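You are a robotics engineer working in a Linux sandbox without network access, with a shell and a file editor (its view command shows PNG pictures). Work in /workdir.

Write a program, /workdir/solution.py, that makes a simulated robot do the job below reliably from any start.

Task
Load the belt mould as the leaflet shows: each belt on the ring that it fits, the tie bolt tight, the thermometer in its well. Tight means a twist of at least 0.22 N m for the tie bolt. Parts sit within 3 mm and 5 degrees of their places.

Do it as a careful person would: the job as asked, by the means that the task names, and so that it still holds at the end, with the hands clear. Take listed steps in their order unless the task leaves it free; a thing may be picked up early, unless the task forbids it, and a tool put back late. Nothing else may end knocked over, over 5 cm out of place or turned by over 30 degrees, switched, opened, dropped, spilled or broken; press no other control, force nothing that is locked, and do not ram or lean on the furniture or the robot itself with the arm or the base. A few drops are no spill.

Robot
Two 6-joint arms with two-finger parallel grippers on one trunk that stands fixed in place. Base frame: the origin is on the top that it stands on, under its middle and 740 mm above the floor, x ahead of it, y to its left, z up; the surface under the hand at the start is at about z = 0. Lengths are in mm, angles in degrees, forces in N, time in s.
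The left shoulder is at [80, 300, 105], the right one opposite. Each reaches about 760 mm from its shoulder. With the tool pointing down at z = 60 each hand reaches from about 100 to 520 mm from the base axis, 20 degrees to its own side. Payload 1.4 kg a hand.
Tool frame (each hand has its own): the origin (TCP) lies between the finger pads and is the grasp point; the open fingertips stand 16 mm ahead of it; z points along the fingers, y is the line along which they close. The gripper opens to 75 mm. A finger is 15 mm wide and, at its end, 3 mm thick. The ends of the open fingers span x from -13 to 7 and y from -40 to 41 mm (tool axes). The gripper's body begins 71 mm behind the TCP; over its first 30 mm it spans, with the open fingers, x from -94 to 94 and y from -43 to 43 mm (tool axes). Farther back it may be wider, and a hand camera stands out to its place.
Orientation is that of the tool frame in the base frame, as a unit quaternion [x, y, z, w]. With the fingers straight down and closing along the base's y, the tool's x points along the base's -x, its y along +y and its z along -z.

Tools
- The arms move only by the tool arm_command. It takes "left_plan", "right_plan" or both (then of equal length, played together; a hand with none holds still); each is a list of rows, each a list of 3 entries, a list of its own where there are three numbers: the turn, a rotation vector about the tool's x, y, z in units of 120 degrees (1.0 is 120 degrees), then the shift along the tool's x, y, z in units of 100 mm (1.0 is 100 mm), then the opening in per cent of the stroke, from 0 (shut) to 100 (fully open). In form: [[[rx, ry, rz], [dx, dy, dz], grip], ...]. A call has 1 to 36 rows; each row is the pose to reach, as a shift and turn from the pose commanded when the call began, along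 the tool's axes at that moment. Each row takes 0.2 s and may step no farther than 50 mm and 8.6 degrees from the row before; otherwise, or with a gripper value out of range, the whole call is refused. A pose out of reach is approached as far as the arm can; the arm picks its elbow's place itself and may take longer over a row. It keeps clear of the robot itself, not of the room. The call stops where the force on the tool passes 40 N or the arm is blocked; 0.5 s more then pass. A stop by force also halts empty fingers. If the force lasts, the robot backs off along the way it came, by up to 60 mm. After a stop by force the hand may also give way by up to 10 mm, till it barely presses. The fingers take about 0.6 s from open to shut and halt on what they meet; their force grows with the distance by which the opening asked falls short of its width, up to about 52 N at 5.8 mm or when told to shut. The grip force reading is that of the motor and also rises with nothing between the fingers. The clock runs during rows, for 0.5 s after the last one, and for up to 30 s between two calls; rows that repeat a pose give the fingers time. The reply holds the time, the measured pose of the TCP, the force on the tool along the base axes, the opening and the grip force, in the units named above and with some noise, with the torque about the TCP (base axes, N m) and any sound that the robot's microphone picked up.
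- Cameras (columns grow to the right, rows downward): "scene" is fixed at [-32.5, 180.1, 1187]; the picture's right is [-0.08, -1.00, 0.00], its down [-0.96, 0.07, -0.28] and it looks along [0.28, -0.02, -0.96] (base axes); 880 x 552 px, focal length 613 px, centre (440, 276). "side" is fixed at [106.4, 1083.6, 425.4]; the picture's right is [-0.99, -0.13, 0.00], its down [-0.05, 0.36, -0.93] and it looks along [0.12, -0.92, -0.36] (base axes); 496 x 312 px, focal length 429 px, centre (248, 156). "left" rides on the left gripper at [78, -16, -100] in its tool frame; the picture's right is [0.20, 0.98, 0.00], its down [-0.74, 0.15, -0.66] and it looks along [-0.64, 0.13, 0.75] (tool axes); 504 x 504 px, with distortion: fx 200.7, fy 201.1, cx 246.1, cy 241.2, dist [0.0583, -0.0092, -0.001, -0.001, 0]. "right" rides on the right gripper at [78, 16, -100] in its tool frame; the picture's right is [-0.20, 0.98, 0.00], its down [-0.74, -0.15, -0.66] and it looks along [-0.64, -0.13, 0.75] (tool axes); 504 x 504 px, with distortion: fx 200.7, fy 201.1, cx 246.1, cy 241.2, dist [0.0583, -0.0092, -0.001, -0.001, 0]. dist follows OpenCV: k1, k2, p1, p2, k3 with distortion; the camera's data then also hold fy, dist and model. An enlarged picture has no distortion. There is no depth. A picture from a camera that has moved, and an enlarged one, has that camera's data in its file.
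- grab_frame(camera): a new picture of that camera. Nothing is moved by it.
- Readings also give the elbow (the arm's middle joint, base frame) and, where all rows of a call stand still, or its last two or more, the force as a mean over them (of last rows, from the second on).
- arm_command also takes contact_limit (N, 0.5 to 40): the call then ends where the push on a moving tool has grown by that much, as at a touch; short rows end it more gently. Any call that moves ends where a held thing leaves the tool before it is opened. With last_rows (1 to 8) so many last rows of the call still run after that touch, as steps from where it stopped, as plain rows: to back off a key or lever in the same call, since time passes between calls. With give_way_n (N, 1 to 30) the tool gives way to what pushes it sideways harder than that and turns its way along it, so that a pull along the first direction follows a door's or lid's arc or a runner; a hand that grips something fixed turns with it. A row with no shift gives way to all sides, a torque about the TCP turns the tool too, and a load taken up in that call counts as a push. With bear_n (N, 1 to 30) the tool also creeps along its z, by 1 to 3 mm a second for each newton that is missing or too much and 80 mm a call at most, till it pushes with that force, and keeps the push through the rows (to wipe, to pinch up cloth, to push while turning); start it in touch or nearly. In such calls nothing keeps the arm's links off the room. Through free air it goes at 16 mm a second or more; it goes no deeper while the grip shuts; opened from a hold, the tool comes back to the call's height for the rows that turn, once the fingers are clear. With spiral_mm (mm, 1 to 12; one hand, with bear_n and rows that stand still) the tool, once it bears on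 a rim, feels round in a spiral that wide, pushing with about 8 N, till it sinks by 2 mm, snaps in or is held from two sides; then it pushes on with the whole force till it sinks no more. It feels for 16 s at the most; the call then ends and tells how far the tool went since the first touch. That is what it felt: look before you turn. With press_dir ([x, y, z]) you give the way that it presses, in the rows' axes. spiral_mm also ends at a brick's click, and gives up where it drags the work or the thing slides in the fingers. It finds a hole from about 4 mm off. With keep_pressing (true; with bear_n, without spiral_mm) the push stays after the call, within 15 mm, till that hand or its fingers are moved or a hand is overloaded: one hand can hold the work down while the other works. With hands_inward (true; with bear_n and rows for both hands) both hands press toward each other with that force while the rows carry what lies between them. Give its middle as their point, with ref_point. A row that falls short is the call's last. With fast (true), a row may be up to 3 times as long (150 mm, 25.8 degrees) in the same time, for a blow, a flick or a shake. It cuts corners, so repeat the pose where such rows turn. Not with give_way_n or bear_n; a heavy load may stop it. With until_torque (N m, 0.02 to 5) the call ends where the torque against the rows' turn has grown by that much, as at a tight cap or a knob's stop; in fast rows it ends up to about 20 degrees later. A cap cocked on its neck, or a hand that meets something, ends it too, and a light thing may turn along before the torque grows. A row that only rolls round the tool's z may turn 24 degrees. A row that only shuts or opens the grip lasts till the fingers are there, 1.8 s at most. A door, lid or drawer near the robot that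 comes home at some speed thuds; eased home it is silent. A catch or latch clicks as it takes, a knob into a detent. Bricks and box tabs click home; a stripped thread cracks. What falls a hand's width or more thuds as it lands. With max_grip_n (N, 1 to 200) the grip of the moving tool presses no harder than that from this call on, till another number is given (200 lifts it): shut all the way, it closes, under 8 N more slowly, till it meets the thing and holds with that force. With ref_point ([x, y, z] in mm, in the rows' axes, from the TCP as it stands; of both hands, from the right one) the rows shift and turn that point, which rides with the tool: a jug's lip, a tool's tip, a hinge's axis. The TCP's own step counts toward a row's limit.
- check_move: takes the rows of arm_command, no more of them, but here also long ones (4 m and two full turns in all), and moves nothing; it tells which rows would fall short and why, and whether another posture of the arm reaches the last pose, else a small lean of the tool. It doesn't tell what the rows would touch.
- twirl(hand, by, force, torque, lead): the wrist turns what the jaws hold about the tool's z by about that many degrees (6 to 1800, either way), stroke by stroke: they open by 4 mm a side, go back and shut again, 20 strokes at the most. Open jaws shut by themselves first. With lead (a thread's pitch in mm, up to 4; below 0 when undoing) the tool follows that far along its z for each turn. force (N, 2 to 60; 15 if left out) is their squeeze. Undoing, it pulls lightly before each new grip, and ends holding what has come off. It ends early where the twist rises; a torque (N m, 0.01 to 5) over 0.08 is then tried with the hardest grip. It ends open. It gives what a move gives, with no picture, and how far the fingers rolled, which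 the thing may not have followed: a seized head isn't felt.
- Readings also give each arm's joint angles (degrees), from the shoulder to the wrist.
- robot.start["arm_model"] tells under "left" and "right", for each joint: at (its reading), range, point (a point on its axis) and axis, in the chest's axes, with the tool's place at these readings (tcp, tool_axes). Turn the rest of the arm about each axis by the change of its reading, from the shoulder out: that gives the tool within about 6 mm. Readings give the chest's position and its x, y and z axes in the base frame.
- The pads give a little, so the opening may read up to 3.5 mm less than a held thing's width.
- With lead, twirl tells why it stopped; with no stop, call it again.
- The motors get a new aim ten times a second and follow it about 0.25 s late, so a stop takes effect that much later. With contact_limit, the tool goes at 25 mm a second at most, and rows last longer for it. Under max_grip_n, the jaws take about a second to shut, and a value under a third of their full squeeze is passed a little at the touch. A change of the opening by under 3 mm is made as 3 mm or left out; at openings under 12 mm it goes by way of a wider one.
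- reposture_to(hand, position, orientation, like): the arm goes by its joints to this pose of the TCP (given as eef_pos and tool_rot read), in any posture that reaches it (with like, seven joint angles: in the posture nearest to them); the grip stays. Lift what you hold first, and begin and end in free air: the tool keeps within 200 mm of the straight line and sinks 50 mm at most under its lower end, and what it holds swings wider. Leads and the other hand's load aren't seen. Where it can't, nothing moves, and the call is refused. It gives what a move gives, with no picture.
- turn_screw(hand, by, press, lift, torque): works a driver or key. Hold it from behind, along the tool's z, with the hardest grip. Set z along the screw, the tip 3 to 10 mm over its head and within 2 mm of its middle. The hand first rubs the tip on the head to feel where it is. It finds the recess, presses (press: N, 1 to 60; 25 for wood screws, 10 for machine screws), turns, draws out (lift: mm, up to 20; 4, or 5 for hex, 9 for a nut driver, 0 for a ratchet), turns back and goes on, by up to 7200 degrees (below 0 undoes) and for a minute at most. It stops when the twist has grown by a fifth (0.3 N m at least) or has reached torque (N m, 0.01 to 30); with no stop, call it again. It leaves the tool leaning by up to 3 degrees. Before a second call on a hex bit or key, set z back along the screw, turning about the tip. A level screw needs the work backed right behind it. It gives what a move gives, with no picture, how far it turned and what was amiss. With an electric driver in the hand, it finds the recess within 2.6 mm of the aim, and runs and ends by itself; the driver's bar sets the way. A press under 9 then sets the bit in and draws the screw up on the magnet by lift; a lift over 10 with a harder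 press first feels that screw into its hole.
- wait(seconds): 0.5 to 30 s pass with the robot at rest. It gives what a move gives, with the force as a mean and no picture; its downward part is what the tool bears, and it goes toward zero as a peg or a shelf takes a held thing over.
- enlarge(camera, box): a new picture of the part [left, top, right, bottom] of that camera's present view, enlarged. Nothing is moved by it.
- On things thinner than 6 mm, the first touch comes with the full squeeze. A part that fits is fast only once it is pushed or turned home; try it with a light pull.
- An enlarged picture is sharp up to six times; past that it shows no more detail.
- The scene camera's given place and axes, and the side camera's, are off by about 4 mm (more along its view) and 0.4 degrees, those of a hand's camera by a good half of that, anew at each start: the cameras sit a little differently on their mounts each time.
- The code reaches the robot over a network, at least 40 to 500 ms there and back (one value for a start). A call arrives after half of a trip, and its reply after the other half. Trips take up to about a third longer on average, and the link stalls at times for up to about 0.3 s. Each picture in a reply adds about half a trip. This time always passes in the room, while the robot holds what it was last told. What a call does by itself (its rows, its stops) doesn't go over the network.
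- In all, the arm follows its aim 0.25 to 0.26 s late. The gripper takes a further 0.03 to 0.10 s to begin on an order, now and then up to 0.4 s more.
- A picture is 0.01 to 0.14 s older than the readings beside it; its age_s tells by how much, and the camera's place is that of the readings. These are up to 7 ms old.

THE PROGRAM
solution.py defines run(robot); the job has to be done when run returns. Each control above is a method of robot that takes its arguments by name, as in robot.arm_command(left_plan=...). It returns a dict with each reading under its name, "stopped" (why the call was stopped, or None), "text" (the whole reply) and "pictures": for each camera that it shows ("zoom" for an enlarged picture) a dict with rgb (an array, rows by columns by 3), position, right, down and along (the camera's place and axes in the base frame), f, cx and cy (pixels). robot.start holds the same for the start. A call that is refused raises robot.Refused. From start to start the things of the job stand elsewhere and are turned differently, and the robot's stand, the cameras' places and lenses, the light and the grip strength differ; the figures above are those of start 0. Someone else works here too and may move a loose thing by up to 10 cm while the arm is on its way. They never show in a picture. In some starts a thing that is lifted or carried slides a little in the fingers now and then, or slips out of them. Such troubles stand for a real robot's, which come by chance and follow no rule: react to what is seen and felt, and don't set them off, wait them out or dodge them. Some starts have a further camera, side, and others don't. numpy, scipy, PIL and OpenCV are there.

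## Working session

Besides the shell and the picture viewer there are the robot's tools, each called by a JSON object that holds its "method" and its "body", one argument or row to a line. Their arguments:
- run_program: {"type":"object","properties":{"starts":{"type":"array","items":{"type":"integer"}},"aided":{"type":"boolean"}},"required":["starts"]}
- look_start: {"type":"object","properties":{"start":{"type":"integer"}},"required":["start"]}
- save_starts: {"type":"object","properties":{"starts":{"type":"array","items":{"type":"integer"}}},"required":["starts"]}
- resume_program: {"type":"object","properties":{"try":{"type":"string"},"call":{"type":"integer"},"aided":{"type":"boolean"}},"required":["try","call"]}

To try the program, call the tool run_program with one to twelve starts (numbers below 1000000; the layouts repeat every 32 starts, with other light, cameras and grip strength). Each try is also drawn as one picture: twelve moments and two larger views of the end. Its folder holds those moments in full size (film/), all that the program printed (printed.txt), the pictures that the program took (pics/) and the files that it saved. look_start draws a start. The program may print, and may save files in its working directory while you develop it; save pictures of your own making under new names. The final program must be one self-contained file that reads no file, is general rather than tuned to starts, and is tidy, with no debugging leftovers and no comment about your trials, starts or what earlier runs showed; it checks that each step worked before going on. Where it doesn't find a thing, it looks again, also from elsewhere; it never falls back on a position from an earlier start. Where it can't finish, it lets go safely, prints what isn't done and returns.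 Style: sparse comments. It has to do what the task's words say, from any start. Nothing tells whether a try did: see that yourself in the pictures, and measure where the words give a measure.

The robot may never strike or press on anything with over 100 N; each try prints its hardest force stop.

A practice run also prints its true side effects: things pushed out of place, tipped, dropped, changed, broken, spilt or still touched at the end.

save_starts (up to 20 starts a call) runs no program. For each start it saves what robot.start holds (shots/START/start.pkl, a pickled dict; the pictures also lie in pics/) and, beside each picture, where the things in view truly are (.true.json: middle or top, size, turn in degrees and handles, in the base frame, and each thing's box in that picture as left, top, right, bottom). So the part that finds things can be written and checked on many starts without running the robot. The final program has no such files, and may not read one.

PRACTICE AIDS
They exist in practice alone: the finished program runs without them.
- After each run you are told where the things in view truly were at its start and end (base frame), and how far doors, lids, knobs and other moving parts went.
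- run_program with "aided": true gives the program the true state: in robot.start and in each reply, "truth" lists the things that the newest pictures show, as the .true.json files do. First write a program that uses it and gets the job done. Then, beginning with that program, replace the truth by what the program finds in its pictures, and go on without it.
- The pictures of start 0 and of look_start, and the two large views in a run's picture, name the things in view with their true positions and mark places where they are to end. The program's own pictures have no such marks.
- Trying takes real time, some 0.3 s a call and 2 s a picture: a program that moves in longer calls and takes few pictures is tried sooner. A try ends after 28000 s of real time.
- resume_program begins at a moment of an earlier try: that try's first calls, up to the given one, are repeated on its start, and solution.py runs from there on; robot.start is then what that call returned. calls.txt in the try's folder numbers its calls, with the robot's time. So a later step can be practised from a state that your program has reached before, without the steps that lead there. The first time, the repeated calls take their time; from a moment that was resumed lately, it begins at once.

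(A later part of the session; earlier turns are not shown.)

```bash
cd /workdir && cat dev/p10*.py dev/p20*.py dev/p40*.py dev/p50*.py
```

```text
"""Loads the belt mould: rings with their belts, cover, collar, tie bolt, thermometer."""
from collections import Counter
from copy import copy

import cv2
import numpy as np
from scipy import fft
from scipy.sparse.csgraph import dijkstra
from scipy.spatial import ConvexHull
from scipy.spatial.distance import cdist
from scipy.spatial.transform import Rotation

UP = np.array([0.0, 0.0, 1.0])
inv = np.linalg.inv
norm = np.linalg.norm


# ---------------------------------------------------------------- geometry

def rx(a):
    c, s = np.cos(np.radians(a)), np.sin(np.radians(a))
    return np.array([[1, 0, 0], [0, c, -s], [0, s, c]])


def ry(a):
    c, s = np.cos(np.radians(a)), np.sin(np.radians(a))
    return np.array([[c, 0, s], [0, 1, 0], [-s, 0, c]])


def rz(a):
    c, s = np.cos(np.radians(a)), np.sin(np.radians(a))
    return np.array([[c, -s, 0], [s, c, 0], [0, 0, 1]])


def rot(vector):
    return Rotation.from_rotvec(vector, degrees=True).as_matrix()


def rotvec(R):
    return Rotation.from_matrix(R).as_rotvec(degrees=True)


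def pose(R=np.eye(3), p=(0, 0, 0)):
    T = np.eye(4)
    T[:3, :3], T[:3, 3] = R, p
    return T


def shift(x=0.0, y=0.0, z=0.0):
    return pose(p=(x, y, z))


def apply(T, points):
    return np.asarray(points) @ T[:3, :3].T + T[:3, 3]


def about(R, point):
    return pose(R, point - R @ point)


def unit(v):
    v = np.asarray(v, float)
    return v / np.maximum(norm(v, axis=-1, keepdims=True), 1e-12)


def angle(a, b):
    return np.degrees(np.arccos(np.clip(unit(a) @ unit(b), -1, 1)))


def bearing(v):
    return np.degrees(np.arctan2(v[1], v[0]))


def wrap(a):
    return (a + 180) % 360 - 180


def swing(a, b):
    """The least rotation that takes direction a to direction b."""
    axis = np.cross(a, b)
    if norm(axis) < 1e-9:
        axis = np.cross(a, [0.6, 0.8, 0.01])
    return rot(unit(axis) * angle(a, b))


def blend(A, B, t):
    R = A[:3, :3] @ rot(rotvec(A[:3, :3].T @ B[:3, :3]) * t)
    return pose(R, A[:3, 3] + (B[:3, 3] - A[:3, 3]) * t)


def gap(A, B):
    return norm(A[:3, 3] - B[:3, 3]), norm(rotvec(A[:3, :3].T @ B[:3, :3]))



# ---------------------------------------------------------------- shapes
# Each shape gives its edges, what it hides from an eye, and its distance from points.
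# An edge point is (place, tangent, radius); a slender shaft gives its middle line and its radius.

def columns(*values):
    return np.stack(np.broadcast_arrays(*values), -1)


class Lathe:
    """A solid of revolution about z, from its outline of (radius, height)."""

    def __init__(self, outline, faint=()):
        self.outline = np.array(outline, float)
        self.faint = faint
        self.radius, self.top = self.outline.max(0)
        self.foot = self.outline[:, 1].min()
        self.centre = np.array([0, 0, (self.top + self.foot) / 2])
        self.bound = np.hypot(self.radius, (self.top - self.foot) / 2)
        size = ((self.top - self.foot) * 10 + 5, self.radius * 10 + 5)
        section = np.zeros(np.int32(size), np.uint8)
        cv2.fillPoly(section, [np.int32(np.round((self.outline - [0, self.foot]) * 10 + [0, 2]))], 1)
        self.section = cv2.erode(section, np.ones((3, 3), np.uint8)) > 0

    def inside(self, p):
        r = np.clip(np.hypot(p[..., 0], p[..., 1]) * 10 + 0.5, 0, self.section.shape[1] - 1)
        z = np.clip((p[..., 2] - self.foot) * 10 + 2.5, 0, self.section.shape[0] - 1)
        return self.section[z.astype(int), r.astype(int)]

    def hides(self, points, eye):
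        ray = unit(eye - points)
        along = ((self.centre - points) * ray).sum(1)
        half = self.bound ** 2 - norm(points + along[:, None] * ray - self.centre, axis=1) ** 2
        half = np.sqrt(np.maximum(half, 0))
        near, far = np.maximum(along - half, 0.3), np.minimum(along + half, norm(eye - points, axis=1))
        hidden = np.zeros(len(points), bool)
        i = np.flatnonzero(far > near)
        t = near[i, None] + (far - near)[i, None] * np.linspace(0, 1, 48) ** 1.7
        hidden[i] = self.inside(points[i, None] + t[..., None] * ray[i, None]).any(1)
        return hidden

    def edges(self, eye, step):
        found = []
        facing, away = np.arctan2(eye[1], eye[0]), np.hypot(eye[0], eye[1])
        for i, (r, z) in enumerate(self.outline):
            if r > 0 and i not in self.faint:
                a = facing + np.linspace(0, 2 * np.pi, max(12, int(2 * np.pi * r / step)), endpoint=False)
                found.append(columns(r * np.cos(a), r * np.sin(a), z, -np.sin(a), np.cos(a), 0, 0))
            r2, z2 = self.outline[(i + 1) % len(self.outline)]
            if r == r2 and z2 - z > 2 and 0 < r < away:
                slender = z2 - z > 15 * r
                h = np.linspace(z, z2, max(2, int((z2 - z) / step * (1 + slender))) + 2)[1:-1]
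                for a in [facing] if slender else facing + np.arccos(r / away) * np.array([1, -1]):
                    lift = slender * r * (eye[2] - h) / away
                    found.append(columns(r * np.cos(a), r * np.sin(a), h + lift, 0, 0, 1, r * slender))
        return np.vstack(found)

    def distance(self, p):
        side = np.roll(self.outline, -1, 0) - self.outline
        d = np.stack([np.hypot(p[:, 0], p[:, 1]), p[:, 2]], -1)[:, None] - self.outline
        t = np.clip((d * side).sum(-1) / (side ** 2).sum(-1), 0, 1)
        return norm(d - t[..., None] * side, axis=-1).min(1) * np.where(self.inside(p), -1, 1)


class Hull:
    """A convex solid; its edges are those of the given chains of corners."""

    def __init__(self, corners, chains=()):
        corners = np.array(corners, float)
        self.planes = np.unique(ConvexHull(corners).equations.round(5), axis=0)
        self.lines = [(corners[i], corners[j]) for chain in chains for i, j in zip(chain, chain[1:])]
        self.centre = (corners.min(0) + corners.max(0)) / 2
        self.bound = norm(corners - self.centre, axis=1).max()

    def hides(self, points, eye):
        depth = points @ self.planes[:, :3].T + self.planes[:, 3] + 0.15
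        rate = (eye - points) @ self.planes[:, :3].T + 1e-9
        enter = np.where(rate < 0, -depth / rate, 0).max(1, initial=0)
        leave = np.where(rate > 0, -depth / rate, 1).min(1, initial=1)
        return leave > enter

    def edges(self, eye, step):
        found = []
        for a, b in self.lines:
            t = np.linspace(0.06, 0.94, max(3, int(norm(b - a) / step / 1.5)))
            found.append(columns(*(a + np.outer(t, b - a)).T, *unit(b - a), 0))
        return np.vstack(found)

    def distance(self, p):
        return (p @ self.planes[:, :3].T + self.planes[:, 3]).max(1)


def block(length, width, height, bevel):
    """A box that stands on z = 0, with a bevel round its top."""
    levels = [(bevel, height), (0, height - bevel), (0, min(bevel, 1.0))]
    corners = [(i * (length / 2 - inset), j * (width / 2 - inset), z)
               for inset, z in levels for i, j in ((1, 1), (-1, 1), (-1, -1), (1, -1))]
    return Hull(corners, [(k, k + 1, k + 2, k + 3, k) for k in (0, 4, 8)])


class Body:
    """Shapes fixed to one another."""

    def __init__(self, *members):
        members = [m if isinstance(m, tuple) else (m, np.eye(4)) for m in members]
        self.members = [(shape, T, inv(T)) for shape, T in members]
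        centres = np.array([apply(T, shape.centre) for shape, T in members])
        bounds = np.array([shape.bound for shape, _ in members])
        self.centre = centres[bounds.argmax()]
        self.bound = (norm(centres - self.centre, axis=1) + bounds).max()

    def hides(self, points, eye):
        return np.any([shape.hides(apply(back, points), apply(back, eye)) for shape, _, back in self.members], 0)

    def edges(self, eye, step):
        found = [(shape.edges(apply(back, eye), step), T) for shape, T, back in self.members]
        return np.vstack([np.c_[apply(T, e[:, :3]), e[:, 3:6] @ T[:3, :3].T, e[:, 6]] for e, T in found])

    def distance(self, p):
        return np.min([shape.distance(apply(back, p)) for shape, _, back in self.members], 0)


class Balls:
    """A cluster of balls, as it stands for an arm."""

    def __init__(self, centres, radii):
        self.centres, self.radii = centres, radii
        self.centre = centres.mean(0)
        self.bound = (norm(centres - self.centre, axis=1) + radii).max()

    def hides(self, points, eye):
        far = norm(points - eye, axis=1, keepdims=True)
        along = np.clip((points - eye) / far @ (self.centres - eye).T, 0, far)
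        return (norm(self.centres - eye, axis=1) ** 2 - along ** 2 < self.radii ** 2).any(1)

    def distance(self, p):
        return (cdist(p, self.centres) - self.radii).min(1)


def post(radius, foot, top):
    return Lathe([(0, foot), (radius, foot), (radius, top), (0, top)])


def spigot(z):
    return [(9, z), (9, z + 3.2), (7.4, z + 5), (6.25, z + 5), (4.75, z + 3)]


def ring(size):
    r = size / 2
    return Lathe([(4.75, 0), (r, 0.5), (r, 8), (r - 4, 8), (r - 4, 18.75), (r - 5.57, 21)] + spigot(21),
                 faint=(0, 3, 6))


def belt(size):
    return Lathe([(size / 2 - 3.3, 0), (size / 2, 0), (size / 2, 12), (size / 2 - 3.3, 12)])


def well(radius, foot, top, hole):
    return Lathe([(radius, foot), (radius, top - 1), (radius - 1, top), (hole + 2, top), (hole, top - 3),
                  (hole, foot)], faint=(5,))


WELL_AT = np.array([68.0, 0.0, 48.0])
COVER = Lathe([(4.75, 0), (19, 0.3), (19, 12.9), (18, 14)] + spigot(14), faint=(0, 4))
COLLAR = Lathe([(4.75, 0), (14, 0.4), (14, 16), (6.75, 16), (4.75, 14)], faint=(0,))
BASE = Body(block(180, 120, 18, 2), Lathe([(4.75, 18)] + spigot(18), faint=(0,)),
            (well(10, 18, 48, 2.5), shift(WELL_AT[0])))
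HOLDER = Body(block(130, 60, 12, 1.5), (well(10, 12, 90, 4.75), shift(-35)), (well(10, 12, 42, 2.5), shift(36)))
LEAFLET = Hull([(x, y, z) for y, z in ((-96, 0), (53, 265), (96, 0)) for x in (-210, 210)], [(0, 1, 3, 2, 0)])
ROLL = post(80, 0, 40)
BOARD = Hull([(x, y, z) for x in (-900, 900) for y in (105, 300) for z in (0, 150)])
BOXES = Hull([(x, y, z) for x in (-750, -400) for y in (-75, 110) for z in (0, 105)])
PEDESTAL = Hull([(x, y, z) for x in (-41, 41) for y in (-106, 106) for z in (-20, 64)])
MAST = Lathe([(0, 0), (58, 0), (58, 45), (38, 70), (38, 600), (0, 600)])
# The bolt and the thermometer have their origin at the tip and their z towards the head.
BOLT = Lathe([(0, 0), (2.8, 0), (4, 2.5), (4, 144), (10, 144), (11, 145), (11, 154), (18.7, 154), (18.7, 168.3),
              (14.5, 168.3), (14.5, 170), (0, 170)], faint=(1, 2, 3, 4, 6, 9))
THERMOMETER = Lathe([(0, 0), (1.9, 3), (1.9, 50.5), (5.5, 50.5), (5.5, 55.5), (17.5, 55.5), (19, 57), (19, 68),
                     (0, 68)], faint=(1, 2, 4))
FINGER = Hull([(-33.4, 0.7, -18.8), (-6.5, -0.4, 12.1), (5, 0.2, 14.5), (5.9, 2.6, 13.8), (6.2, 7.3, -13.5),
               (6.5, 0, -13), (6.5, 0, -45), (-55, 0, -45), (-6, 2.6, 12), (-55, 12, -45), (6.3, 12, -30)],
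              [(0, 1, 2, 3, 4)])
FINGER_ROOT = Hull([(6.2, 7.3, -13.5), (6.5, 24.5, -55), (6.5, 0, -13.5), (6.5, 0, -71), (6.5, 27, -66),
                    (-33, 0, -19), (-78, 0, -71), (-78, 26, -66), (-33, 7, -19)], [(0, 1)])
PALM = Hull([(x, y, z) for x in (-94, -12) for y in (-52, 52) for z in (-60, -200)])


def fingers(opening):
    mirror = pose(np.diag([1.0, -1.0, 1.0]))
    return Body(*[(shape, M @ shift(0, opening / 2))
                  for shape in (FINGER, FINGER_ROOT) for M in (np.eye(4), mirror)])


# ---------------------------------------------------------------- kinematics

SIDES = {'left': 1, 'right': -1}
LOWEST = np.array([-145.0, -85, 5, -85, -85, -114])
HIGHEST = np.array([145.0, 115, 172, 86, 85, 114])
LINKS = [((0, 0, 64), 2), ((20, 0, 41), 1), ((0, 0, 264), 1), ((245, 0, 60), 1), ((74, 0, 0), 2), ((0, 0, 0), 0)]
FLANGE = pose(ry(90), (166.27, 0, -44))


def arm_foot(hand):
    return np.array([60.0, 300.0 * SIDES[hand], 0.0])


def link_frames(hand, q):
    """Frames of the six links and of the tool, for joint angles q of any leading shape."""
    a = np.radians(np.asarray(q, float) - [0, 0, 90, 0, 0, 0])
    frames = [shift(*arm_foot(hand))]
    for j, (offset, axis) in enumerate(LINKS):
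        step = np.tile(shift(*offset), a.shape[:-1] + (1, 1))
        u, v = (axis + 1) % 3, (axis + 2) % 3
        step[..., u, u] = step[..., v, v] = np.cos(a[..., j])
        step[..., v, u] = np.sin(a[..., j])
        step[..., u, v] = -step[..., v, u]
        frames.append(frames[-1] @ step)
    return frames[1:] + [frames[-1] @ FLANGE]


def forward(hand, q):
    return link_frames(hand, q)[-1]


def inverse(hand, T):
    """Joint angles for tool poses T of any leading shape; nan where out of reach."""
    R = T[..., :3, :3]
    x, y, z = np.moveaxis(T[..., :3, 3] - R @ [44, 0, 166.27] - arm_foot(hand) - 105 * UP, -1, 0)
    turn = np.arctan2(y, x)
    radial = np.stack([np.cos(turn), np.sin(turn), 0 * turn], -1)
    across = np.stack([-np.sin(turn), np.cos(turn), 0 * turn], -1)
    sway = np.arcsin(np.clip((R[..., 2] * across).sum(-1), -1, 1))
    pitch = np.arctan2(-R[..., 2, 2], (R[..., 2] * radial).sum(-1))
    roll = np.arctan2((R[..., 0] * across).sum(-1), (R[..., 1] * across).sum(-1))
    u, v = np.hypot(x, y) - 20 - 74 * np.cos(pitch), z + 74 * np.sin(pitch)
    fore = np.hypot(245, 60)
    cosine = (u * u + v * v - 264 ** 2 - fore ** 2) / (2 * 264 * fore)
    bend = np.arccos(np.where(np.abs(cosine) <= 1, cosine, np.nan))
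    lean = np.arctan2(u, v) - np.arctan2(fore * np.sin(bend), 264 + fore * cosine)
    elbow = bend + np.arctan2(60, 245)
    return np.degrees(np.stack([turn, lean, elbow, pitch - lean - elbow + np.pi / 2, sway, roll], -1))


def slack(q):
    """Degrees left to the nearest joint limit."""
    return np.nan_to_num(np.minimum(q - LOWEST, HIGHEST - q).min(-1), nan=-99)


def downward(point, yaw, tilt=0.0):
    """A tool pose with the fingers down, leaning by tilt towards the bearing yaw."""
    return pose(rz(yaw) @ ry(180 - tilt), point)


def beads(a, b, count):
    return np.linspace(a, b, count)


ARM_BALLS = [
    (1, np.vstack([beads((0, 0, 0, 54), (0, 0, 220, 54), 6), (0, 0, 264, 70)])),
    (2, np.vstack([(20, 0, 50, 85), beads((85, 0, 58, 60), (195, 0, 60, 55), 3), (245, 0, 60, 42)])),
    (3, np.array([(50, 0, 0, 40), (74, 0, 45, 40)])),
    (5, beads((10, 0, 0, 38), (60, 0, 0, 33), 3))]
FINGER_BALLS = np.vstack([
    beads((4, 1.5, 13, 2), (3, 3.5, -14, 4), 6), beads((-5, 1.5, 12, 2), (-30, 4, -17, 4), 7),
    beads((-1, 1.5, 13, 2), (-14, 4, -15, 4), 4),
    beads((-1, 6, -26, 8), (-6, 14, -58, 15), 3), beads((-36, 6, -28, 8), (-60, 14, -58, 15), 3),
    beads((-18, 6, -26, 8), (-33, 14, -58, 15), 3)])


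def body_balls(hand):
    """Balls (x, y, z, radius) that cover the gripper's body and its camera, in the tool frame."""
    side = -16 * SIDES[hand]
    body = [(x, y, -86, 18) for x in (-76, -50, -22) for y in (-30, 0, 30)]
    return np.vstack([body, beads((86, side, -108, 21), (10, side / 2, -125, 14), 4)])


def hand_balls(hand, opening):
    finger = FINGER_BALLS + [0, opening / 2, 0, 0]
    return np.vstack([finger, finger * [1, -1, 1, 1], body_balls(hand)])


def load_balls(shape, T, every=6):
    """Balls that cover a turned part, held at the pose T."""
    balls = []
    for z in np.linspace(shape.foot + 3, shape.top - 3, int((shape.top - shape.foot) / 11) + 2):
        r = np.flatnonzero(shape.section[int(z * 10) - 25:int(z * 10) + 30].any(0)).max() / 10
        around = circle(r - 3)[0][::every] if r > 7 else np.zeros(1)
        balls.append(columns(around.real, around.imag, z, 3.5 if r > 7 else r + 1))
    balls = np.vstack(balls)
    return np.c_[apply(T, balls[:, :3]), balls[:, 3]]


def arm_balls(hand, q, carried):
    """Centres and radii of the balls that cover the arm and what rides with its tool."""
    frames = link_frames(hand, q)
    groups = ARM_BALLS + [(6, carried)]
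    centres = [balls[:, :3] @ np.swapaxes(frames[i][..., :3, :3], -1, -2) + frames[i][..., None, :3, 3]
               for i, balls in groups]
    return np.concatenate(centres, -2), np.concatenate([balls[:, 3] for _, balls in groups])


# ---------------------------------------------------------------- arms

class Trouble(Exception):
    """A step went wrong; it may be tried again."""


class Stopped(Trouble):
    """The robot has cut a move short."""


class Lost(Trouble):
    """The mould is not seen where it was."""


class Estimate:
    """A Kalman filter over named groups of numbers."""

    def __init__(self):
        self.x, self.P, self.slots = np.zeros(0), np.zeros((0, 0)), {}

    def __getitem__(self, key):
        return self.x[self.slots[key]]

    def reset(self, key, mean, sigma):
        if key not in self.slots:
            self.slots[key] = len(self.x) + np.arange(len(sigma))
            self.x, self.P = np.pad(self.x, (0, len(sigma))), np.pad(self.P, (0, len(sigma)))
        i = self.slots[key]
        self.P[i] = self.P[:, i] = 0
        self.x[i], self.P[i, i] = mean, np.square(sigma)

    def fade(self, key, kept, sigma):
        """Lets a group drift back towards its unknown state."""
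        i = self.slots[key]
        self.x[i] *= kept
        self.P[i] *= kept
        self.P[:, i] *= kept
        self.P[i, i] += (1 - kept ** 2) * np.square(sigma)

    def slopes(self, keys, function):
        value = function()
        H = np.zeros((len(value), len(self.x)))
        for i in np.concatenate([self.slots[key] for key in set(keys)]):
            if self.P[i, i] > 0:
                self.x[i] += 0.01
                H[:, i] = (function() - value) * 100
                self.x[i] -= 0.01
        return H

    def update(self, H, misfit, gate):
        """Takes in a misfit of unit noise and slopes H, unless it is too large to believe."""
        prior, weight = self.x.copy(), inv(H @ self.P @ H.T + np.eye(len(H)))
        if misfit() @ weight @ misfit() > gate ** 2:
            return False
        gain = self.P @ H.T @ weight
        for _ in range(2):
            self.x = prior + gain @ (H @ (self.x - prior) - misfit())
        self.P -= gain @ H @ self.P
        self.P = (self.P + self.P.T) / 2
        return True


class Frame:
    """A pose that rides on a parent and is known but for the motions in free."""

    def __init__(self, estimate, key, anchor, free, parent=None, pivot=None):
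        self.estimate, self.key, self.anchor, self.free, self.parent = estimate, key, anchor, free, parent
        self.pivot = anchor[:3, 3] if pivot is None else pivot
        self.keys = [key] + (parent.keys if parent else [])
        estimate.reset(key, 0, np.arange(6) < len(free))

    @property
    def local(self):
        return displaced(self.anchor, self.estimate[self.key][:len(self.free)] @ self.free, self.pivot)

    @property
    def pose(self):
        return self.parent.pose @ self.local if self.parent else self.local


def motion(values):
    return pose(rot(values[3:6]), values[:3])


WOBBLE = np.array([0.8, 0.8, 0.8, 0.25, 0.25, 0.25])
STROKE = 75.0
DROOP = np.array([0.05, 0.15, 0.15, 0.25, 0.15, 0.2])
STICKING = np.array([0.12, 0.22, 0.3, 0.2, 0.1, 0.12])
SHAKE = np.array([0.65, 1.0, -1.15, 0.7, 0.6, 0.6])


class Arm:
    """One arm. Its poses are true ones; those that the robot reads or is given are called told."""

    def __init__(self, robot, hand, estimate):
        self.robot, self.hand, self.estimate = robot, hand, estimate
        self.foot = arm_foot(hand)
        # Shift and lean of the foot, zero of each joint, sag of shoulder, elbow and wrist.
        estimate.reset(hand, [4, 0, 0, 0, -0.8, 0, 0, 1, 0, 1, 0, 0, 0, 0, 0.8],
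                       [6, 5, 3, 0.6, 1, 0.1, 1.5, 1.2, 1.2, 1.5, 2.5, 3.5, 0.5, 0.5, 0.6])
        self.keys = [hand, hand + ' wobble']
        estimate.reset(self.keys[1], 0, WOBBLE)
        self.read(robot.start)
        self.opening, self.load = STROKE, None
        self.mishaps, self.way_back = [], []
        self.lose_track()
        mount = inv(self.told) @ View(robot.start['pictures'][hand]).T
        self.camera = Frame(estimate, hand + ' camera', mount, freedom((3, 3, 3), (0.3, 0.3, 0.3)), self)

    def read(self, reply):
        side = SIDES[self.hand]
        angles = np.array(reply[f'{self.hand}_joint angles'])[[0, 1, 3, 4, 5, 6]]
        self.q = angles * [-side, 1, 1, 1, side, -side] - [0, 0, 0, 0, 90 * side, 0]
        self.told = pose(forward(self.hand, self.q)[:3, :3], reply[f'{self.hand}_eef_pos'])
        self.rounding = inv(forward(self.hand, self.q)) @ self.told
        self.width = reply[f'{self.hand}_gripper_width']
        self.reply = reply

    def bent(self, q):
        """The true joint angles for told ones, and the true pose of the arm's stand."""
        errors = self.estimate[self.hand]
        levers = np.sin(np.radians(np.cumsum(q[..., 1:4], -1) - [0, 14, 0]))
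        q = q + errors[6:12]
        q[..., 1:4] += errors[12:15] * levers
        return q, shift(*self.foot) @ motion(errors) @ shift(*-self.foot)

    @property
    def wobble(self):
        """The error that holds only near the present posture."""
        return motion(self.estimate[self.keys[1]])

    def at(self, q):
        true, stand = self.bent(q)
        return stand @ forward(self.hand, true) @ self.wobble

    @property
    def pose(self):
        return self.at(self.q) @ self.rounding

    def joints(self, T):
        """Told joint angles that bring the tool to the true pose T."""
        stand = self.bent(self.q)[1]
        true = q = inverse(self.hand, inv(stand) @ T @ inv(self.wobble))
        for _ in range(2):
            q = q + true - self.bent(q)[0]
        return q

    def balls(self, q, carried):
        true, stand = self.bent(q)
        centres, radii = arm_balls(self.hand, true, carried)
        return apply(stand, centres), radii

    def lose_track(self):
        """Rows count from the pose last commanded, which is not read; it is learnt from where the arm settles."""
        self.sent, self.track = self.told, Estimate()
        free = freedom((8, 8, 8), (1.5, 1.5, 1.5))
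        self.offset = Frame(self.track, 'offset', np.eye(4), free, pivot=self.told[:3, 3])
        self.track.reset('droop', 0, DROOP)

    def keep_track(self):
        def misfit():
            return (self.aim - self.q) / STICKING

        self.track.fade('droop', 0.97, DROOP * (3 if self.load == 'bolt' else 1))
        if not self.track.update(self.track.slopes(['offset', 'droop'], misfit), misfit, 9.0):
            self.lose_track()

    @property
    def command(self):
        return self.offset.pose @ self.sent

    @property
    def aim(self):
        """The joint angles at which the arm should come to rest."""
        q = inverse(self.hand, self.command) + self.track['droop']
        return self.q if np.isnan(q).any() else q

    def play(self, qs, opening=None, **options):
        """Runs one row for each set of joint angles; raises Trouble where the arm is stopped."""
        self.opening = self.opening if opening is None else float(np.clip(opening, 0, STROKE))
        self.way_back = []
        poses, trail = [self.command], np.array([self.aim, *qs])
        for T in forward(self.hand, np.array(qs) - self.track['droop']):
            count = int(max(np.divide(gap(poses[-1], T), (48, 8.4))) / (3 if options.get('fast') else 1)) + 1
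            poses += [blend(poses[-1], T, (k + 1) / count) for k in range(count)]
        for part in np.array_split(np.array(poses[1:]), -(-len(poses[1:]) // 36)):
            rows = [[(rotvec(D[:3, :3]) / 120).tolist(), (D[:3, 3] / 100).tolist(), self.opening / STROKE * 100]
                    for D in inv(self.command) @ part]
            before = self.told
            self.read(self.robot.arm_command(**{f'{self.hand}_plan': rows}, **options))
            far, turn = gap(before, self.told)
            self.estimate.fade(self.keys[1], np.exp(-0.06 - far / 150 - turn / 30), WOBBLE)
            self.track.fade('droop', np.exp(-far / 300 - turn / 60), DROOP * (3 if self.load == 'bolt' else 1))
            self.sent = inv(self.offset.pose) @ part[-1]
            short = [key for key in self.reply if 'out of reach' in key]
            if self.reply['stopped'] or short:
                away = norm(trail - self.q, axis=1)
                self.way_back = list(trail[:max(np.argmax(away < away.min() + 2), 1)][::-1][:6])
                self.lose_track()
                raise Stopped(f'{self.hand} arm stopped: {self.reply["stopped"] or self.reply[short[0]]}')

    def line(self, T, step, start=None):
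        """Joint angles along a straight line of the tool to the pose T."""
        start = self.at(self.aim) if start is None else start
        far, turn = gap(start, T)
        count = int(np.ceil(max(far / step, turn / 5, 1)))
        qs = self.joints(np.array([blend(start, T, (k + 1) / count) for k in range(count)]))
        if slack(qs).min() < -1.5:
            raise Trouble(f'{self.hand} arm cannot reach')
        return list(qs)

    def settle(self, qs, opening=None, shake=1.6, shaking=0.0, free=True, **options):
        """Runs rows, then a fading shake that frees the joints from their friction."""
        sizes = np.r_[np.full(len(qs), shaking), np.linspace(shake, 0.25, 14), 0]
        qs = np.array(list(qs) + [qs[-1]] * 15)
        shake = (sizes * (-1) ** np.arange(len(qs))[::-1])[:, None] * SHAKE
        room = np.minimum(qs - LOWEST, HIGHEST - qs).min(0) + 1.5
        self.play(qs + np.clip(shake, -np.abs(room), np.abs(room)), opening, **options)
        if free:
            self.keep_track()

    def go(self, T, step=15, within=np.inf, point=(0, 0, 0), **options):
        """Moves in a straight line, and settles anew while a point of the tool rests too far off; gives how far."""
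        aim = T
        for _ in range(5):
            self.settle(self.line(aim, step), **options)
            miss = apply(T, point) - apply(self.pose, point)
            if not within < norm(miss) < 7:
                break
            aim = shift(*0.35 * miss) @ aim
        return norm(miss)

    def roll(self, angle, step, **options):
        """Turns the last joint alone to an angle, and rests there."""
        q = self.aim
        angles = np.linspace(q[5], angle, int(abs(angle - q[5]) / step) + 2)
        self.play([np.r_[q[:5], each] for each in [*angles[1:], angle, angle, angle]], **options)

    @property
    def twist(self):
        """The torque against a clockwise turn of the last joint, in N m."""
        force = self.reply.get(f'{self.hand}_mean force', self.reply[f'{self.hand}_force'])
        lever = -FLANGE[2, 3] / 1000 * self.told[:3, 0]
        return -self.told[:3, 2] @ (self.reply[f'{self.hand}_wrist_torque'] + np.cross(lever, force))

    def grip(self, opening, **options):
        self.play([self.aim] * 3, opening, **options)
```

```bash
cd /workdir && cat dev/p30*.py dev/p35*.py
```

```text
# ---------------------------------------------------------------- pictures

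def sample(image, px):
    flat = px.reshape(-1, 2).astype(np.float32)
    padded = np.resize(flat, (-(-len(flat) // 1024), 1024, 2))
    values = cv2.remap(image, padded, None, cv2.INTER_LINEAR)
    return values.reshape(-1, *image.shape[2:])[:len(flat)].reshape(*px.shape[:-1], *image.shape[2:])


def lab_of(rgb):
    return cv2.cvtColor(rgb.astype(np.float32) / 255, cv2.COLOR_RGB2Lab)


def contrasts(rgb, steel):
    """Smooth channels to seek edges in; with steel, those that set grey and black off against colour."""
    light, a, b = cv2.split(lab_of(rgb))
    if steel:
        red, green, blue = [np.log(c + np.float32(25)) for c in cv2.split(rgb)]
        light, a, b = np.minimum(light, 38), 45 * (red - blue), 25 * (red - green)
    else:
        a, b = 0.7 * a, 0.7 * b
    return [cv2.GaussianBlur(c, (0, 0), sigma) for c, sigma in ((light, 0.9), (a, 1.1), (b, 1.1))]


def gradients(channels):
    return [cv2.merge([cv2.Scharr(c, -1, *way, scale=1 / 32) for c in channels]) for way in ((1, 0), (0, 1))]


class Edges:
    """The edges of a colour picture; ridges holds their direction as a doubled angle."""

    def __init__(self, rgb, steel=False):
        self.gx, self.gy = gx, gy = gradients(contrasts(rgb, steel))
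        a = sum(gx[..., i] ** 2 - gy[..., i] ** 2 for i in range(3))
        b = sum(2 * gx[..., i] * gy[..., i] for i in range(3))
        power = cv2.magnitude(a, b) + 1e-9
        strength = np.sqrt(power)
        self.floor = float(np.clip(2.5 * np.median(strength[::3, ::3]), 0.45, 1.3))
        dx, dy = cv2.polarToCart(None, cv2.phase(a, b) / 2)
        x, y = np.meshgrid(*[np.arange(n, dtype=np.float32) for n in rgb.shape[1::-1]], sparse=True)
        ahead = cv2.remap(strength, x + dx, y + dy, cv2.INTER_LINEAR)
        behind = cv2.remap(strength, x - dx, y - dy, cv2.INTER_LINEAR)
        weight = np.clip(strength / self.floor - 1, 0, 1) * (strength >= ahead) * (strength > behind)
        self.ridges = np.dstack([weight * a / power, weight * b / power])
        self.blurred = {}

    def oriented(self, sigma):
        if sigma not in self.blurred:
            self.blurred[sigma] = cv2.GaussianBlur(self.ridges, (0, 0), sigma) * np.float32(2.5 * sigma)
        return self.blurred[sigma]

    def edge_offsets(self, px, normals, reach):
        """How far along each normal the nearest clear edge lies (nan where there is none)."""
        steps = np.arange(-np.ceil(reach) - 1, np.ceil(reach) + 1.1, 0.5)
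        at = px[:, None] + steps[:, None] * normals[:, None]
        gx, gy = sample(self.gx, at), sample(self.gy, at)
        nx, ny = normals[:, 0, None, None], normals[:, 1, None, None]
        across, lengthwise = norm(gx * nx + gy * ny, axis=2), norm(gy * nx - gx * ny, axis=2)
        left, mid, right = across[:, :-4], across[:, 2:-2], across[:, 4:]
        peak = (mid >= across[:, 1:-3]) & (mid > across[:, 3:-1]) & (mid > self.floor)
        peak &= lengthwise[:, 2:-2] < 0.6 * mid
        merit = peak * np.minimum(mid / self.floor, 4) ** 0.5 * np.exp(-(steps[2:-2] / reach) ** 2 * 2)
        best = np.arange(len(px)), merit.argmax(1)
        bend = np.minimum(left[best] - 2 * mid[best] + right[best], -1e-6)
        fine = np.clip(0.5 * (left[best] - right[best]) / bend, -0.5, 0.5)
        return np.where(merit[best] > 0, steps[2:-2][best[1]] + fine, np.nan)

    def bar_offsets(self, px, normals, radii, reach):
        """How far along each normal the middle of a bar lies, whose sides may seem to be drawn in."""
        steps = np.arange(-reach - 0.5, reach + 0.6, 0.25)
        halves = np.outer(radii, [0.55, 0.7, 0.85, 1.0]) + 0.4
        at = px[:, None, None] + (steps[:, None] + np.multiply.outer([-1, 1], halves[:, None]))[..., None] * normals[:, None, None]
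        nx, ny = normals.T[..., None, None, None]
        before, after = sample(self.gx, at) * nx + sample(self.gy, at) * ny
        strength = np.sqrt(np.maximum(-(before * after).sum(-1), 0)).mean(-1)
        best = strength.argmax(1)
        clear = (strength.max(1) > 0.5 * self.floor) & (0 < best) & (best < len(steps) - 1)
        return np.where(clear, steps[best], np.nan)


class View:
    """A picture with its camera's pose T, and the shapes known to stand in the way."""

    def __init__(self, picture, camera=None):
        self.rgb, self.camera = picture['rgb'], camera
        self.size = np.array(self.rgb.shape[1::-1])
        axes = np.array([picture['right'], picture['down'], picture['along']]).T
        self.T = pose(rot(rotvec(axes)), picture['position'])
        self.f = np.array([picture['f'], picture.get('fy', picture['f'])])
        self.c = np.array([picture['cx'], picture['cy']]) - 0.5
        self.dist = picture.get('dist')
        self.screens, self.traced, self.edges = [], {}, None

    def part(self, point, radius, steel=False):
        """The part of the view round a point, with its edges."""
        centre, half = self.project(point), radius * self.scale(point) * 1.2 + 12
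        low = np.int32(np.clip((centre - half) // 48 * 48, 0, self.size - 48))
        high = np.int32(np.clip((centre + half) // 48 * 48 + 48, low + 48, self.size))
        part, key = copy(self), (*low, *high, steel)
        part.rgb, part.c, part.size = self.rgb[low[1]:high[1], low[0]:high[0]], self.c - low, high - low
        if key not in self.traced:
            if sum(edges.gx.size for edges in self.traced.values()) > 2e6:
                self.traced.clear()
            self.traced[key] = Edges(part.rgb, steel)
        part.edges = self.traced[key]
        return part

    def halved(self):
        half = copy(self)
        half.size, half.f, half.c, half.traced = self.size // 2, self.f / 2, self.c / 2 - 0.25, {}
        half.rgb = cv2.resize(self.rgb[:2 * half.size[1], :2 * half.size[0]], tuple(half.size), interpolation=cv2.INTER_AREA)
        return half

    def colours(self, px):
        return lab_of(sample(self.rgb, px)[None])[0]

    @property
    def eye(self):
        return self.T[:3, 3]

    def project(self, points):
        p = (points - self.eye) @ self.T[:3, :3]
        xy = p[..., :2] / np.maximum(p[..., 2:], 1.0)
        if self.dist is not None:
            k1, k2, p1, p2, k3 = self.dist
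            xy = np.clip(xy, -2, 2)
            x, y, r2 = xy[..., 0], xy[..., 1], np.minimum((xy ** 2).sum(-1), 4.0)
            k = 1 + r2 * (k1 + r2 * (k2 + r2 * k3))
            xy = np.stack([x * k + 2 * p1 * x * y + p2 * (r2 + 2 * x * x),
                           y * k + 2 * p2 * x * y + p1 * (r2 + 2 * y * y)], -1)
        return xy * self.f + self.c

    def rays(self, px):
        xy = (np.asarray(px, float) - self.c) / self.f
        if self.dist is not None:
            flat = cv2.undistortPoints(xy.reshape(-1, 1, 2), np.eye(3), np.array(self.dist, float))
            xy = flat.reshape(xy.shape)
        return np.concatenate([xy, np.ones_like(xy[..., :1])], -1) @ self.T[:3, :3].T

    def ground(self, px, z=0.0):
        ray = self.rays(px)
        return self.eye + ray * ((z - self.eye[2]) / ray[..., 2:])

    def scale(self, points):
        """Pixels per mm."""
        return self.f[0] / np.maximum((points - self.eye) @ self.T[:3, 2], 20.0)

    def shows(self, points, screens=()):
        px = self.project(points)
        seen = ((px > 3) & (px < self.size - 4)).all(-1) & ((points - self.eye) @ self.T[:3, 2] > 10)
        rays = unit(points - self.eye)
        for screen, S in self.screens + list(screens):
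            towards = apply(S, screen.centre) - self.eye
            behind = np.flatnonzero(seen & (towards @ towards - (rays @ towards) ** 2 < screen.bound ** 2))
            for k in range(0, len(behind), 4000):
                i = behind[k:k + 4000]
                seen[i] = ~screen.hides(apply(inv(S), points[i]), apply(inv(S), self.eye))
        return seen


class Contour:
    """The visible edges of a shape at pose T in one view, as points in the base frame."""

    def __init__(self, view, shape, T, spacing=5.0, most=700):
        self.view = view
        eye = apply(inv(T), view.eye)
        edges = shape.edges(eye, max(spacing / view.scale(apply(T, shape.centre)), 0.6))
        edges = edges[np.linspace(0, len(edges) - 1, min(len(edges), 2 * most)).astype(int)]
        edges = edges[~shape.hides(edges[:, :3], eye)]
        shown = view.shows(apply(T, edges[:, :3]))
        self.share = shown.sum() / max(len(edges), 1)
        self.points = apply(T, edges[shown, :3])
        self.px, self.radii = view.project(self.points), edges[shown, 6] * view.scale(self.points)
        along = unit(view.project(self.points + 0.1 * edges[shown, 3:6] @ T[:3, :3].T) - self.px)
        self.normals = np.c_[-along[:, 1], along[:, 0]]
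        self.double = np.c_[self.normals[:, 0] ** 2 - self.normals[:, 1] ** 2,
                            2 * self.normals[:, 0] * self.normals[:, 1]].astype(np.float32)
        self.sides = self.normals * (0.8 * self.radii * np.resize([1, 1, -1, -1], len(self.px)))[:, None]

    def scores(self, px, sigma, every=1):
        """How well the picture's edges match, for many placings px of these points."""
        match = (sample(self.view.edges.oriented(sigma), px + self.sides[::every]) * self.double[::every]).sum(-1)
        return np.clip(match, -0.3, 1.0).mean(-1)

    def offsets(self, reach):
        offsets = self.view.edges.edge_offsets(self.px, self.normals, reach)
        bar = self.radii > 0
        if bar.any():
            offsets[bar] = self.view.edges.bar_offsets(self.px[bar], self.normals[bar], self.radii[bar], reach)
        return offsets

    def support(self):
        reach = np.clip(0.3 * self.view.scale(self.points[0]), 1.3, 2.2)
        return float(np.mean(np.abs(self.offsets(reach + 1)) < reach))


def freedom(shifts, turns=(0, 0, 0), axes=np.eye(3)):
    """Rows of likely motions (mm, degrees) along and about the given axes."""
    rows = [np.r_[axes[:, i] * s, 0, 0, 0] for i, s in enumerate(shifts) if s]
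    rows += [np.r_[0, 0, 0, axes[:, i] * s] for i, s in enumerate(turns) if s]
    return np.array(rows)


def moved(points, motions, pivot):
    R = Rotation.from_rotvec(motions[:, 3:], degrees=True).as_matrix()
    return (points - pivot) @ R.transpose(0, 2, 1) + pivot + motions[:, None, :3]


def displaced(T, motion, pivot):
    return shift(*motion[:3]) @ about(rot(motion[3:]), pivot) @ T


class Fit:
    """A shape's pose found from the edges in a view, as amounts x of the free motions."""

    def __init__(self, view, shape, T, free, steel=False, search=True):
        self.shape, self.free, self.pivot = shape, free, apply(T, shape.centre)
        self.view = view.part(self.pivot, shape.bound + 2 * norm(free[:, :3], axis=0).max(), steel)
        self.start = self.T = T
        self.support = self.share = best = 0.0
        for seed in self.search() if search else [np.zeros(len(free))]:
            x, contour, firmness = self.refine(seed)
            if contour and contour.support() * contour.share ** 0.3 > best:
                self.T, self.x, self.firmness = self.at(x), x, firmness
                self.support, self.share = contour.support(), contour.share
                self.count = self.support * len(contour.px)
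                best = self.support * self.share ** 0.3

    def at(self, x):
        return displaced(self.start, x @ self.free, self.pivot)

    def contour(self, x, **options):
        contour = Contour(self.view, self.shape, self.at(x), **options)
        return contour if len(contour.px) >= 8 else None

    def placed(self, contour, x, xs, every=1):
        rest = apply(self.start @ inv(self.at(x)), contour.points[::every])
        return self.view.project(moved(rest, xs @ self.free, self.pivot))

    def slopes(self, contour, x):
        px = self.placed(contour, x, x + np.vstack([0 * x, 0.01 * np.eye(len(x))]))
        return ((px[1:] - px[0]) * contour.normals).sum(-1).T * 100

    def search(self):
        """Particles over the free motions, on ever sharper edges; gives a few distinct poses."""
        n = len(self.free)
        x = np.zeros(n)
        contour = self.contour(x, most=200)
        if not contour:
            return []
        slopes = self.slopes(contour, x)
        stiffness = slopes.T @ slopes / len(slopes)
        widest = np.sqrt(np.linalg.eigvalsh(stiffness)[-1])
        blurs = [s for s in (12.0, 8.0, 5.0, 3.0) if s < widest / 2.5] + [2.0, 1.3]
        random = np.random.default_rng(0)
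        xs = random.normal(size=(800 * len(blurs), n))
        xs[0] = 0
        for level, blur in enumerate(blurs):
            jitter = np.linalg.cholesky(inv(stiffness / blur ** 2 + 4 * np.eye(n)))
            if level:
                x = xs[0]
                contour = self.contour(x, most=200)
                if not contour:
                    return []
            for _ in range(3):
                every = 3 if len(xs) > 1000 else 1
                merit = contour.scores(self.placed(contour, x, xs, every), blur, every) - 0.006 * (xs ** 2).sum(1)
                elite = self.distinct(xs[np.argsort(-merit)[:300]], stiffness, 0.8 * blur, 20)
                children = np.repeat(elite, 20, 0)
                xs = np.vstack([elite, children + random.normal(size=children.shape) @ jitter.T * 0.7])
        return self.distinct(elite, stiffness, 2.0, 3)

    @staticmethod
    def distinct(xs, stiffness, apart, most):
        kept = []
        while len(xs) and len(kept) < most:
            kept.append(xs[0])
            d = xs - xs[0]
            xs = xs[((d @ stiffness) * d).sum(1) > apart ** 2]
        return np.array(kept)

    def refine(self, x):
        for reach in (3.5, 2.5, 1.5):
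            contour = self.contour(x)
            if not contour:
                return x, None, None
            offsets = contour.offsets(reach)
            J, offsets = self.slopes(contour, x)[~np.isnan(offsets)], offsets[~np.isnan(offsets)]
            step = 0 * x
            for _ in range(4):
                weight = 0.3 / (1 + ((offsets - J @ step) / (0.35 * reach)) ** 2) ** 2
                H = (J.T * weight) @ J
                step = np.linalg.solve(H + np.eye(len(x)), (J.T * weight) @ offsets - x)
            x = x + step
        return x, self.contour(x), H / (weight.sum() + 1e-9)


def stitched(wide, tiles, zoom):
    """One large picture from enlarged parts of a wide one."""
    size = np.int32(np.array(wide['rgb'].shape[1::-1]) * zoom)
    whole = dict(wide, f=wide['f'] * zoom, cx=wide['cx'] * zoom, cy=wide['cy'] * zoom)
    whole['rgb'] = cv2.resize(wide['rgb'], tuple(size), interpolation=cv2.INTER_CUBIC)
    for tile in tiles:
        k = whole['f'] / tile['f']
        M = np.array([[k, 0, whole['cx'] - 0.5 - k * (tile['cx'] - 0.5)],
                      [0, k, whole['cy'] - 0.5 - k * (tile['cy'] - 0.5)]])
        inside = cv2.warpAffine(np.ones(tile['rgb'].shape[:2], np.uint8), M, tuple(size), flags=cv2.INTER_NEAREST)
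        part = cv2.warpAffine(tile['rgb'], M, tuple(size), flags=cv2.INTER_CUBIC, borderMode=cv2.BORDER_REPLICATE)
        gain = np.divide(cv2.mean(whole['rgb'], inside)[:3], cv2.mean(part, inside)[:3])
        cv2.copyTo(cv2.transform(part, np.diag(gain)), inside, whole['rgb'])
    return whole


# ---------------------------------------------------------------- finding things

SIZES = (60, 54, 48, 42, 36)
ROUND = {f'{kind} {size}': make(size) for size in SIZES for kind, make in (('ring', ring), ('belt', belt))}
ROUND.update(cover=COVER, collar=COLLAR)
SHAPES = dict(ROUND, base=BASE, holder=HOLDER, bolt=BOLT, thermometer=THERMOMETER, leaflet=LEAFLET, roll=ROLL)
RODS = ('bolt', 'thermometer')
ON_DIAL = pose(rx(180), (0, 0, 68))
ON_TABLE = freedom((5, 5, 0))

# Where to look (radius, height) and the ranges of lightness, chroma and hue to be seen there.
PAINTS = {f'ring {size}': ((size / 4 + 2, 21), (45, 101), (0, 20), None) for size in SIZES}
PAINTS.update({'belt 60': ((28.4, 12), (20, 95), (22, 130), (120, 175)),
               'belt 54': ((25.4, 12), (20, 95), (18, 130), (220, 300)),
               'belt 48': ((22.4, 12), (50, 101), (0, 24), None),
               'belt 42': ((19.4, 12), (15, 85), (30, 130), (10, 52)),
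               'belt 36': ((16.4, 12), (35, 95), (40, 130), (45, 80)),
               'cover': ((14, 14), (0, 62), (0, 20), None),
               'collar': ((10, 16), (35, 101), (32, 130), (65, 105)),
               'bolt': ((17, 162), (0, 45), (0, 22), None),
               'thermometer': ((12, 56), (25, 101), (0, 28), None),
               'base': ((40, 18), (10, 80), (0, 20), None),
               'holder': ((20, 12), (15, 90), (20, 130), (235, 310)),
               'roll': ((50, 40), (60, 101), (0, 20), None)})


def colourful(lab):
    """True on the wooden top and other coloured things, false on paper, metal and the robot."""
    return (np.hypot(lab[..., 1], lab[..., 2]) > 18) & (lab[..., 0] > 22)


def painted(view, name, T):
    (radius, z), *ranges = PAINTS[name]
    a = np.linspace(0, 2 * np.pi, 24, endpoint=False)
    points = apply(T, np.c_[radius * np.cos(a), radius * np.sin(a), np.full(24, z)])
    lab = view.colours(view.project(points))[view.shows(points)]
    values = lab[:, 0], np.hypot(lab[:, 1], lab[:, 2]), np.degrees(np.arctan2(lab[:, 2], lab[:, 1])) % 360
    right = np.all([(span[0] <= v) & (v <= span[1]) for v, span in zip(values, ranges) if span], 0)
    return right.sum() > 0.4 * len(right)


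def merit(name, fit):
    """How well a fit stands for the named thing: by its edges, its colour and the table round it."""
    view = fit.view
    contour = Contour(view, fit.shape, fit.T, most=150)
    if len(contour.px) < 8:
        return 0.0
    aside = contour.normals * (1.5 + 3 * view.scale(fit.T[:3, 3]) + contour.radii)[:, None]
    px = np.vstack([contour.px + aside, contour.px - aside])
    points = view.ground(px, -1.0)
    around = px[view.shows(points, [(fit.shape, fit.T)])]
    table = colourful(view.colours(around)).mean() if len(around) else 0
    shaft = (np.abs(contour.offsets(3)) < 2)[contour.radii > 0]
    doubts = min(1, 0.45 + 0.65 * table), 1 if painted(view, name, fit.T) else 0.6, (shaft.sum() + 4) / (len(shaft) + 4)
    return fit.support * fit.share ** 0.3 * np.prod(doubts)


def circle(radius):
    outward = np.exp(2j * np.pi * np.arange(60) / 60)
    return radius * outward, outward


def strokes(*lines):
    """Points and outward normals (as complex numbers) of clockwise lines (x, y, x, y), mirrored in x."""
    parts = [np.linspace(a + 1j * b, c + 1j * d, int(np.hypot(c - a, d - b) / 2.5) + 2) for a, b, c, d in lines]
    points = np.concatenate(parts)
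    outward = np.concatenate([1j * np.exp(1j * np.angle(np.gradient(p))) for p in parts])
    return np.r_[points, points.conj()], np.r_[outward, outward.conj()]


def rectangle(length, width):
    x, y = length / 2, width / 2
    return strokes((-x, 0, -x, y), (-x, y, x, y), (x, y, x, 0))


def lying(middle, height, incline):
    """The pose of a rod that lies along x, given a point of its axis and how its head is raised."""
    return shift(z=height) @ pose(ry(90 - incline)) @ shift(z=-middle)


PLATES = {'base': rectangle(178, 118), 'holder': rectangle(129, 59)}
# The outline of a lying rod, the steps in which to turn it, its ways to lie, and how far out its head is.
LYING = {'bolt': (strokes((-80, 3.2, 55, 3.2), (68, 8, 68, 18), (70, 19, 84, 19), (85, 18, 85, 0)), 4,
                  [lying(85, 12, 6), lying(85, 18, 9), lying(85, 17, 1)], 76),
         'thermometer': (strokes((-30, 1.9, 12, 1.9), (20, 6, 20, 18), (22, 19, 33, 19), (35, 18, 35, 0)), 10,
                         [lying(34, 12, 19), lying(34, 20, 0), lying(34, 16, 10)], 26)}


def rod_freedom(T, reach=4.0, turn=6.0):
    along = unit(T[:3, 2] * [1, 1, 0])
    return freedom((reach, reach, 3), (0, turn, turn), np.c_[along, np.cross(UP, along), UP])


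class Search:
    """Seeks things in a view by their outlines, with the view laid out flat on the table."""

    def __init__(self, view, low=(-150, -800), high=(860, 800)):
        self.view, self.low = view, np.array(low, float)
        x, y = np.meshgrid(np.arange(low[0], high[0], 4.0), np.arange(low[1], high[1], 4.0))
        self.points = np.stack([x + 1.5, y + 1.5, np.full_like(x, 13)], -1)
        px = cv2.resize(view.project(self.points).astype(np.float32), None, fx=4, fy=4)
        flat = cv2.remap(view.rgb, px, None, cv2.INTER_LINEAR, borderMode=cv2.BORDER_REPLICATE)
        table = cv2.GaussianBlur(colourful(lab_of(flat)).astype(np.float32), (0, 0), 0.8)
        self.layers = {}
        for level, cell, blur in (('fine', 2, 1.6), ('coarse', 4, 4.0), ('steel', 2, 2.0)):
            field = Edges(flat, level == 'steel').oriented(blur)[::cell, ::cell] @ np.complex64([1, 1j])
            self.layers[level] = cell, np.array([field / np.maximum(np.abs(field), 1), table[::cell, ::cell] - 0.5])

    def blank_out(self):
        """Leaves out what is hidden by the things known so far."""
        seen = self.view.shows(self.points.reshape(-1, 3)).reshape(self.points.shape[:2])
        seen, self.levels = cv2.erode(seen.astype(np.float32), np.ones((3, 3))), {}
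        for level, (cell, layers) in self.layers.items():
            mask = cv2.resize(seen, None, fx=4 / cell, fy=4 / cell)
            self.levels[level] = cell, fft.fft2(layers * mask, [fft.next_fast_len(n + 100 // cell) for n in mask.shape])
        radii = np.arange(12.5, 31, 1.5)
        self.circles = [(T, radii[i]) for T, i in self.matches([circle(r) for r in radii], [0], 'fine', 50, 12)]

    def matches(self, outlines, yaws, level, most, apart, grey=False):
        """The best places (pose, number of the outline) of any of the outlines."""
        cell, spectra = self.levels[level]
        best, which = np.zeros(spectra.shape[1:], np.float32), np.zeros(spectra.shape[1:], int)
        trials = [(i, yaw) for i in range(len(outlines)) for yaw in yaws]
        for k, (i, yaw) in enumerate(trials):
            points, outward = np.array(outlines[i]) * np.exp(1j * np.radians(yaw))
            kernel = np.zeros(spectra.shape, np.complex64)
            for layer, offset, weight in ((0, 0, outward ** 2), (1, 3 * cell, 0.4), (1, -cell, -0.6 * grey)):
                at = (points + offset * outward) / cell
                np.add.at(kernel[layer], (np.rint(at.imag).astype(int), np.rint(at.real).astype(int)), weight)
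            score = fft.ifft2((spectra * fft.fft2(kernel).conj()).sum(0)).real / len(points)
            which[score > best] = k
            best = np.maximum(best, score)
        found = []
        while len(found) < most and best.max() > 0.3:
            row, column = np.unravel_index(best.argmax(), best.shape)
            i, yaw = trials[which[row, column]]
            found.append((pose(rz(yaw), (*(self.low + [column * cell, row * cell]), 0)), i))
            cv2.circle(best, (int(column), int(row)), int(apart / cell), 0, -1)
        return found

    def glance(self, name, T, span):
        """A quick match of a thing near the pose T: its score and its pose."""
        shape = SHAPES[name]
        middle = apply(T, shape.centre)
        view = self.view.part(middle, max(shape.bound, 35) + span, name == 'bolt')
        contour = Contour(view, shape, T, most=80)
        if contour.share < 0.4:
            return 0.0, T
        offsets = np.mgrid[-span:span + 1:1.25, -span:span + 1:1.25, 0:1].reshape(3, -1).T
        steps = view.project(middle + offsets) - view.project(middle)
        scores = contour.scores(contour.px + steps[:, None], max(1.3, round(view.scale(middle))))
        T = shift(*offsets[scores.argmax()]) @ T
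        return scores.max() * (1 if painted(view, name, T) else 0.5), T

    def guesses(self, name):
        """Groups of rough poses of a thing: (poses, their freedom, how far off, how many to try)."""
        if name in ROUND or name == 'thermometer':
            rest = ON_DIAL if name == 'thermometer' else np.eye(4)
            yield [T @ rest for T, radius in self.circles if -7.5 < radius - SHAPES[name].radius < 4], ON_TABLE, 10, 3
        if name in PLATES:
            places = self.matches([PLATES[name]], range(0, 180, 5), 'coarse', 6, 25, grey=name == 'base')
            poses = [T @ pose(rz(yaw)) for T, _ in places for yaw in (-2, 0, 2, 178, 180, 182)]
            yield poses, freedom((4, 4, 0), (0, 0, 2.5)), 8, 6
        if name == 'roll':
            yield [T for T, _ in self.matches([circle(82)], [0], 'coarse', 4, 30)], ON_TABLE, 28, 2
        if name in RODS:
            outline, step, rests, head = LYING[name]
            for T, _ in self.matches([outline], range(0, 360, step), 'steel', 5, 15, grey=True):
                yield [T @ pose(rz(yaw)) @ rest for yaw in (0, 180) for rest in rests], None, 10, 2
            for T, _ in self.matches([circle(12), circle(17)], [0], 'coarse', 3, 25, grey=True):
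                yield [T @ pose(rz(yaw)) @ shift(-head) @ rests[0] for yaw in range(0, 360, step)], None, 10, 2

    def candidates(self, name, allowed):
        """Poses that the named thing may have, each with its merit."""
        for poses, free, span, count in self.guesses(name):
            glances = sorted((self.glance(name, T, span) for T in poses if allowed(name, T)), key=lambda g: -g[0])
            for T in [T for score, T in glances[:count] if score > 0.15]:
                moves = rod_freedom(T) if free is None else free
                fit = Fit(self.view, SHAPES[name], T, moves, name == 'bolt', search=name in RODS)
                yield merit(name, fit), fit.T
```

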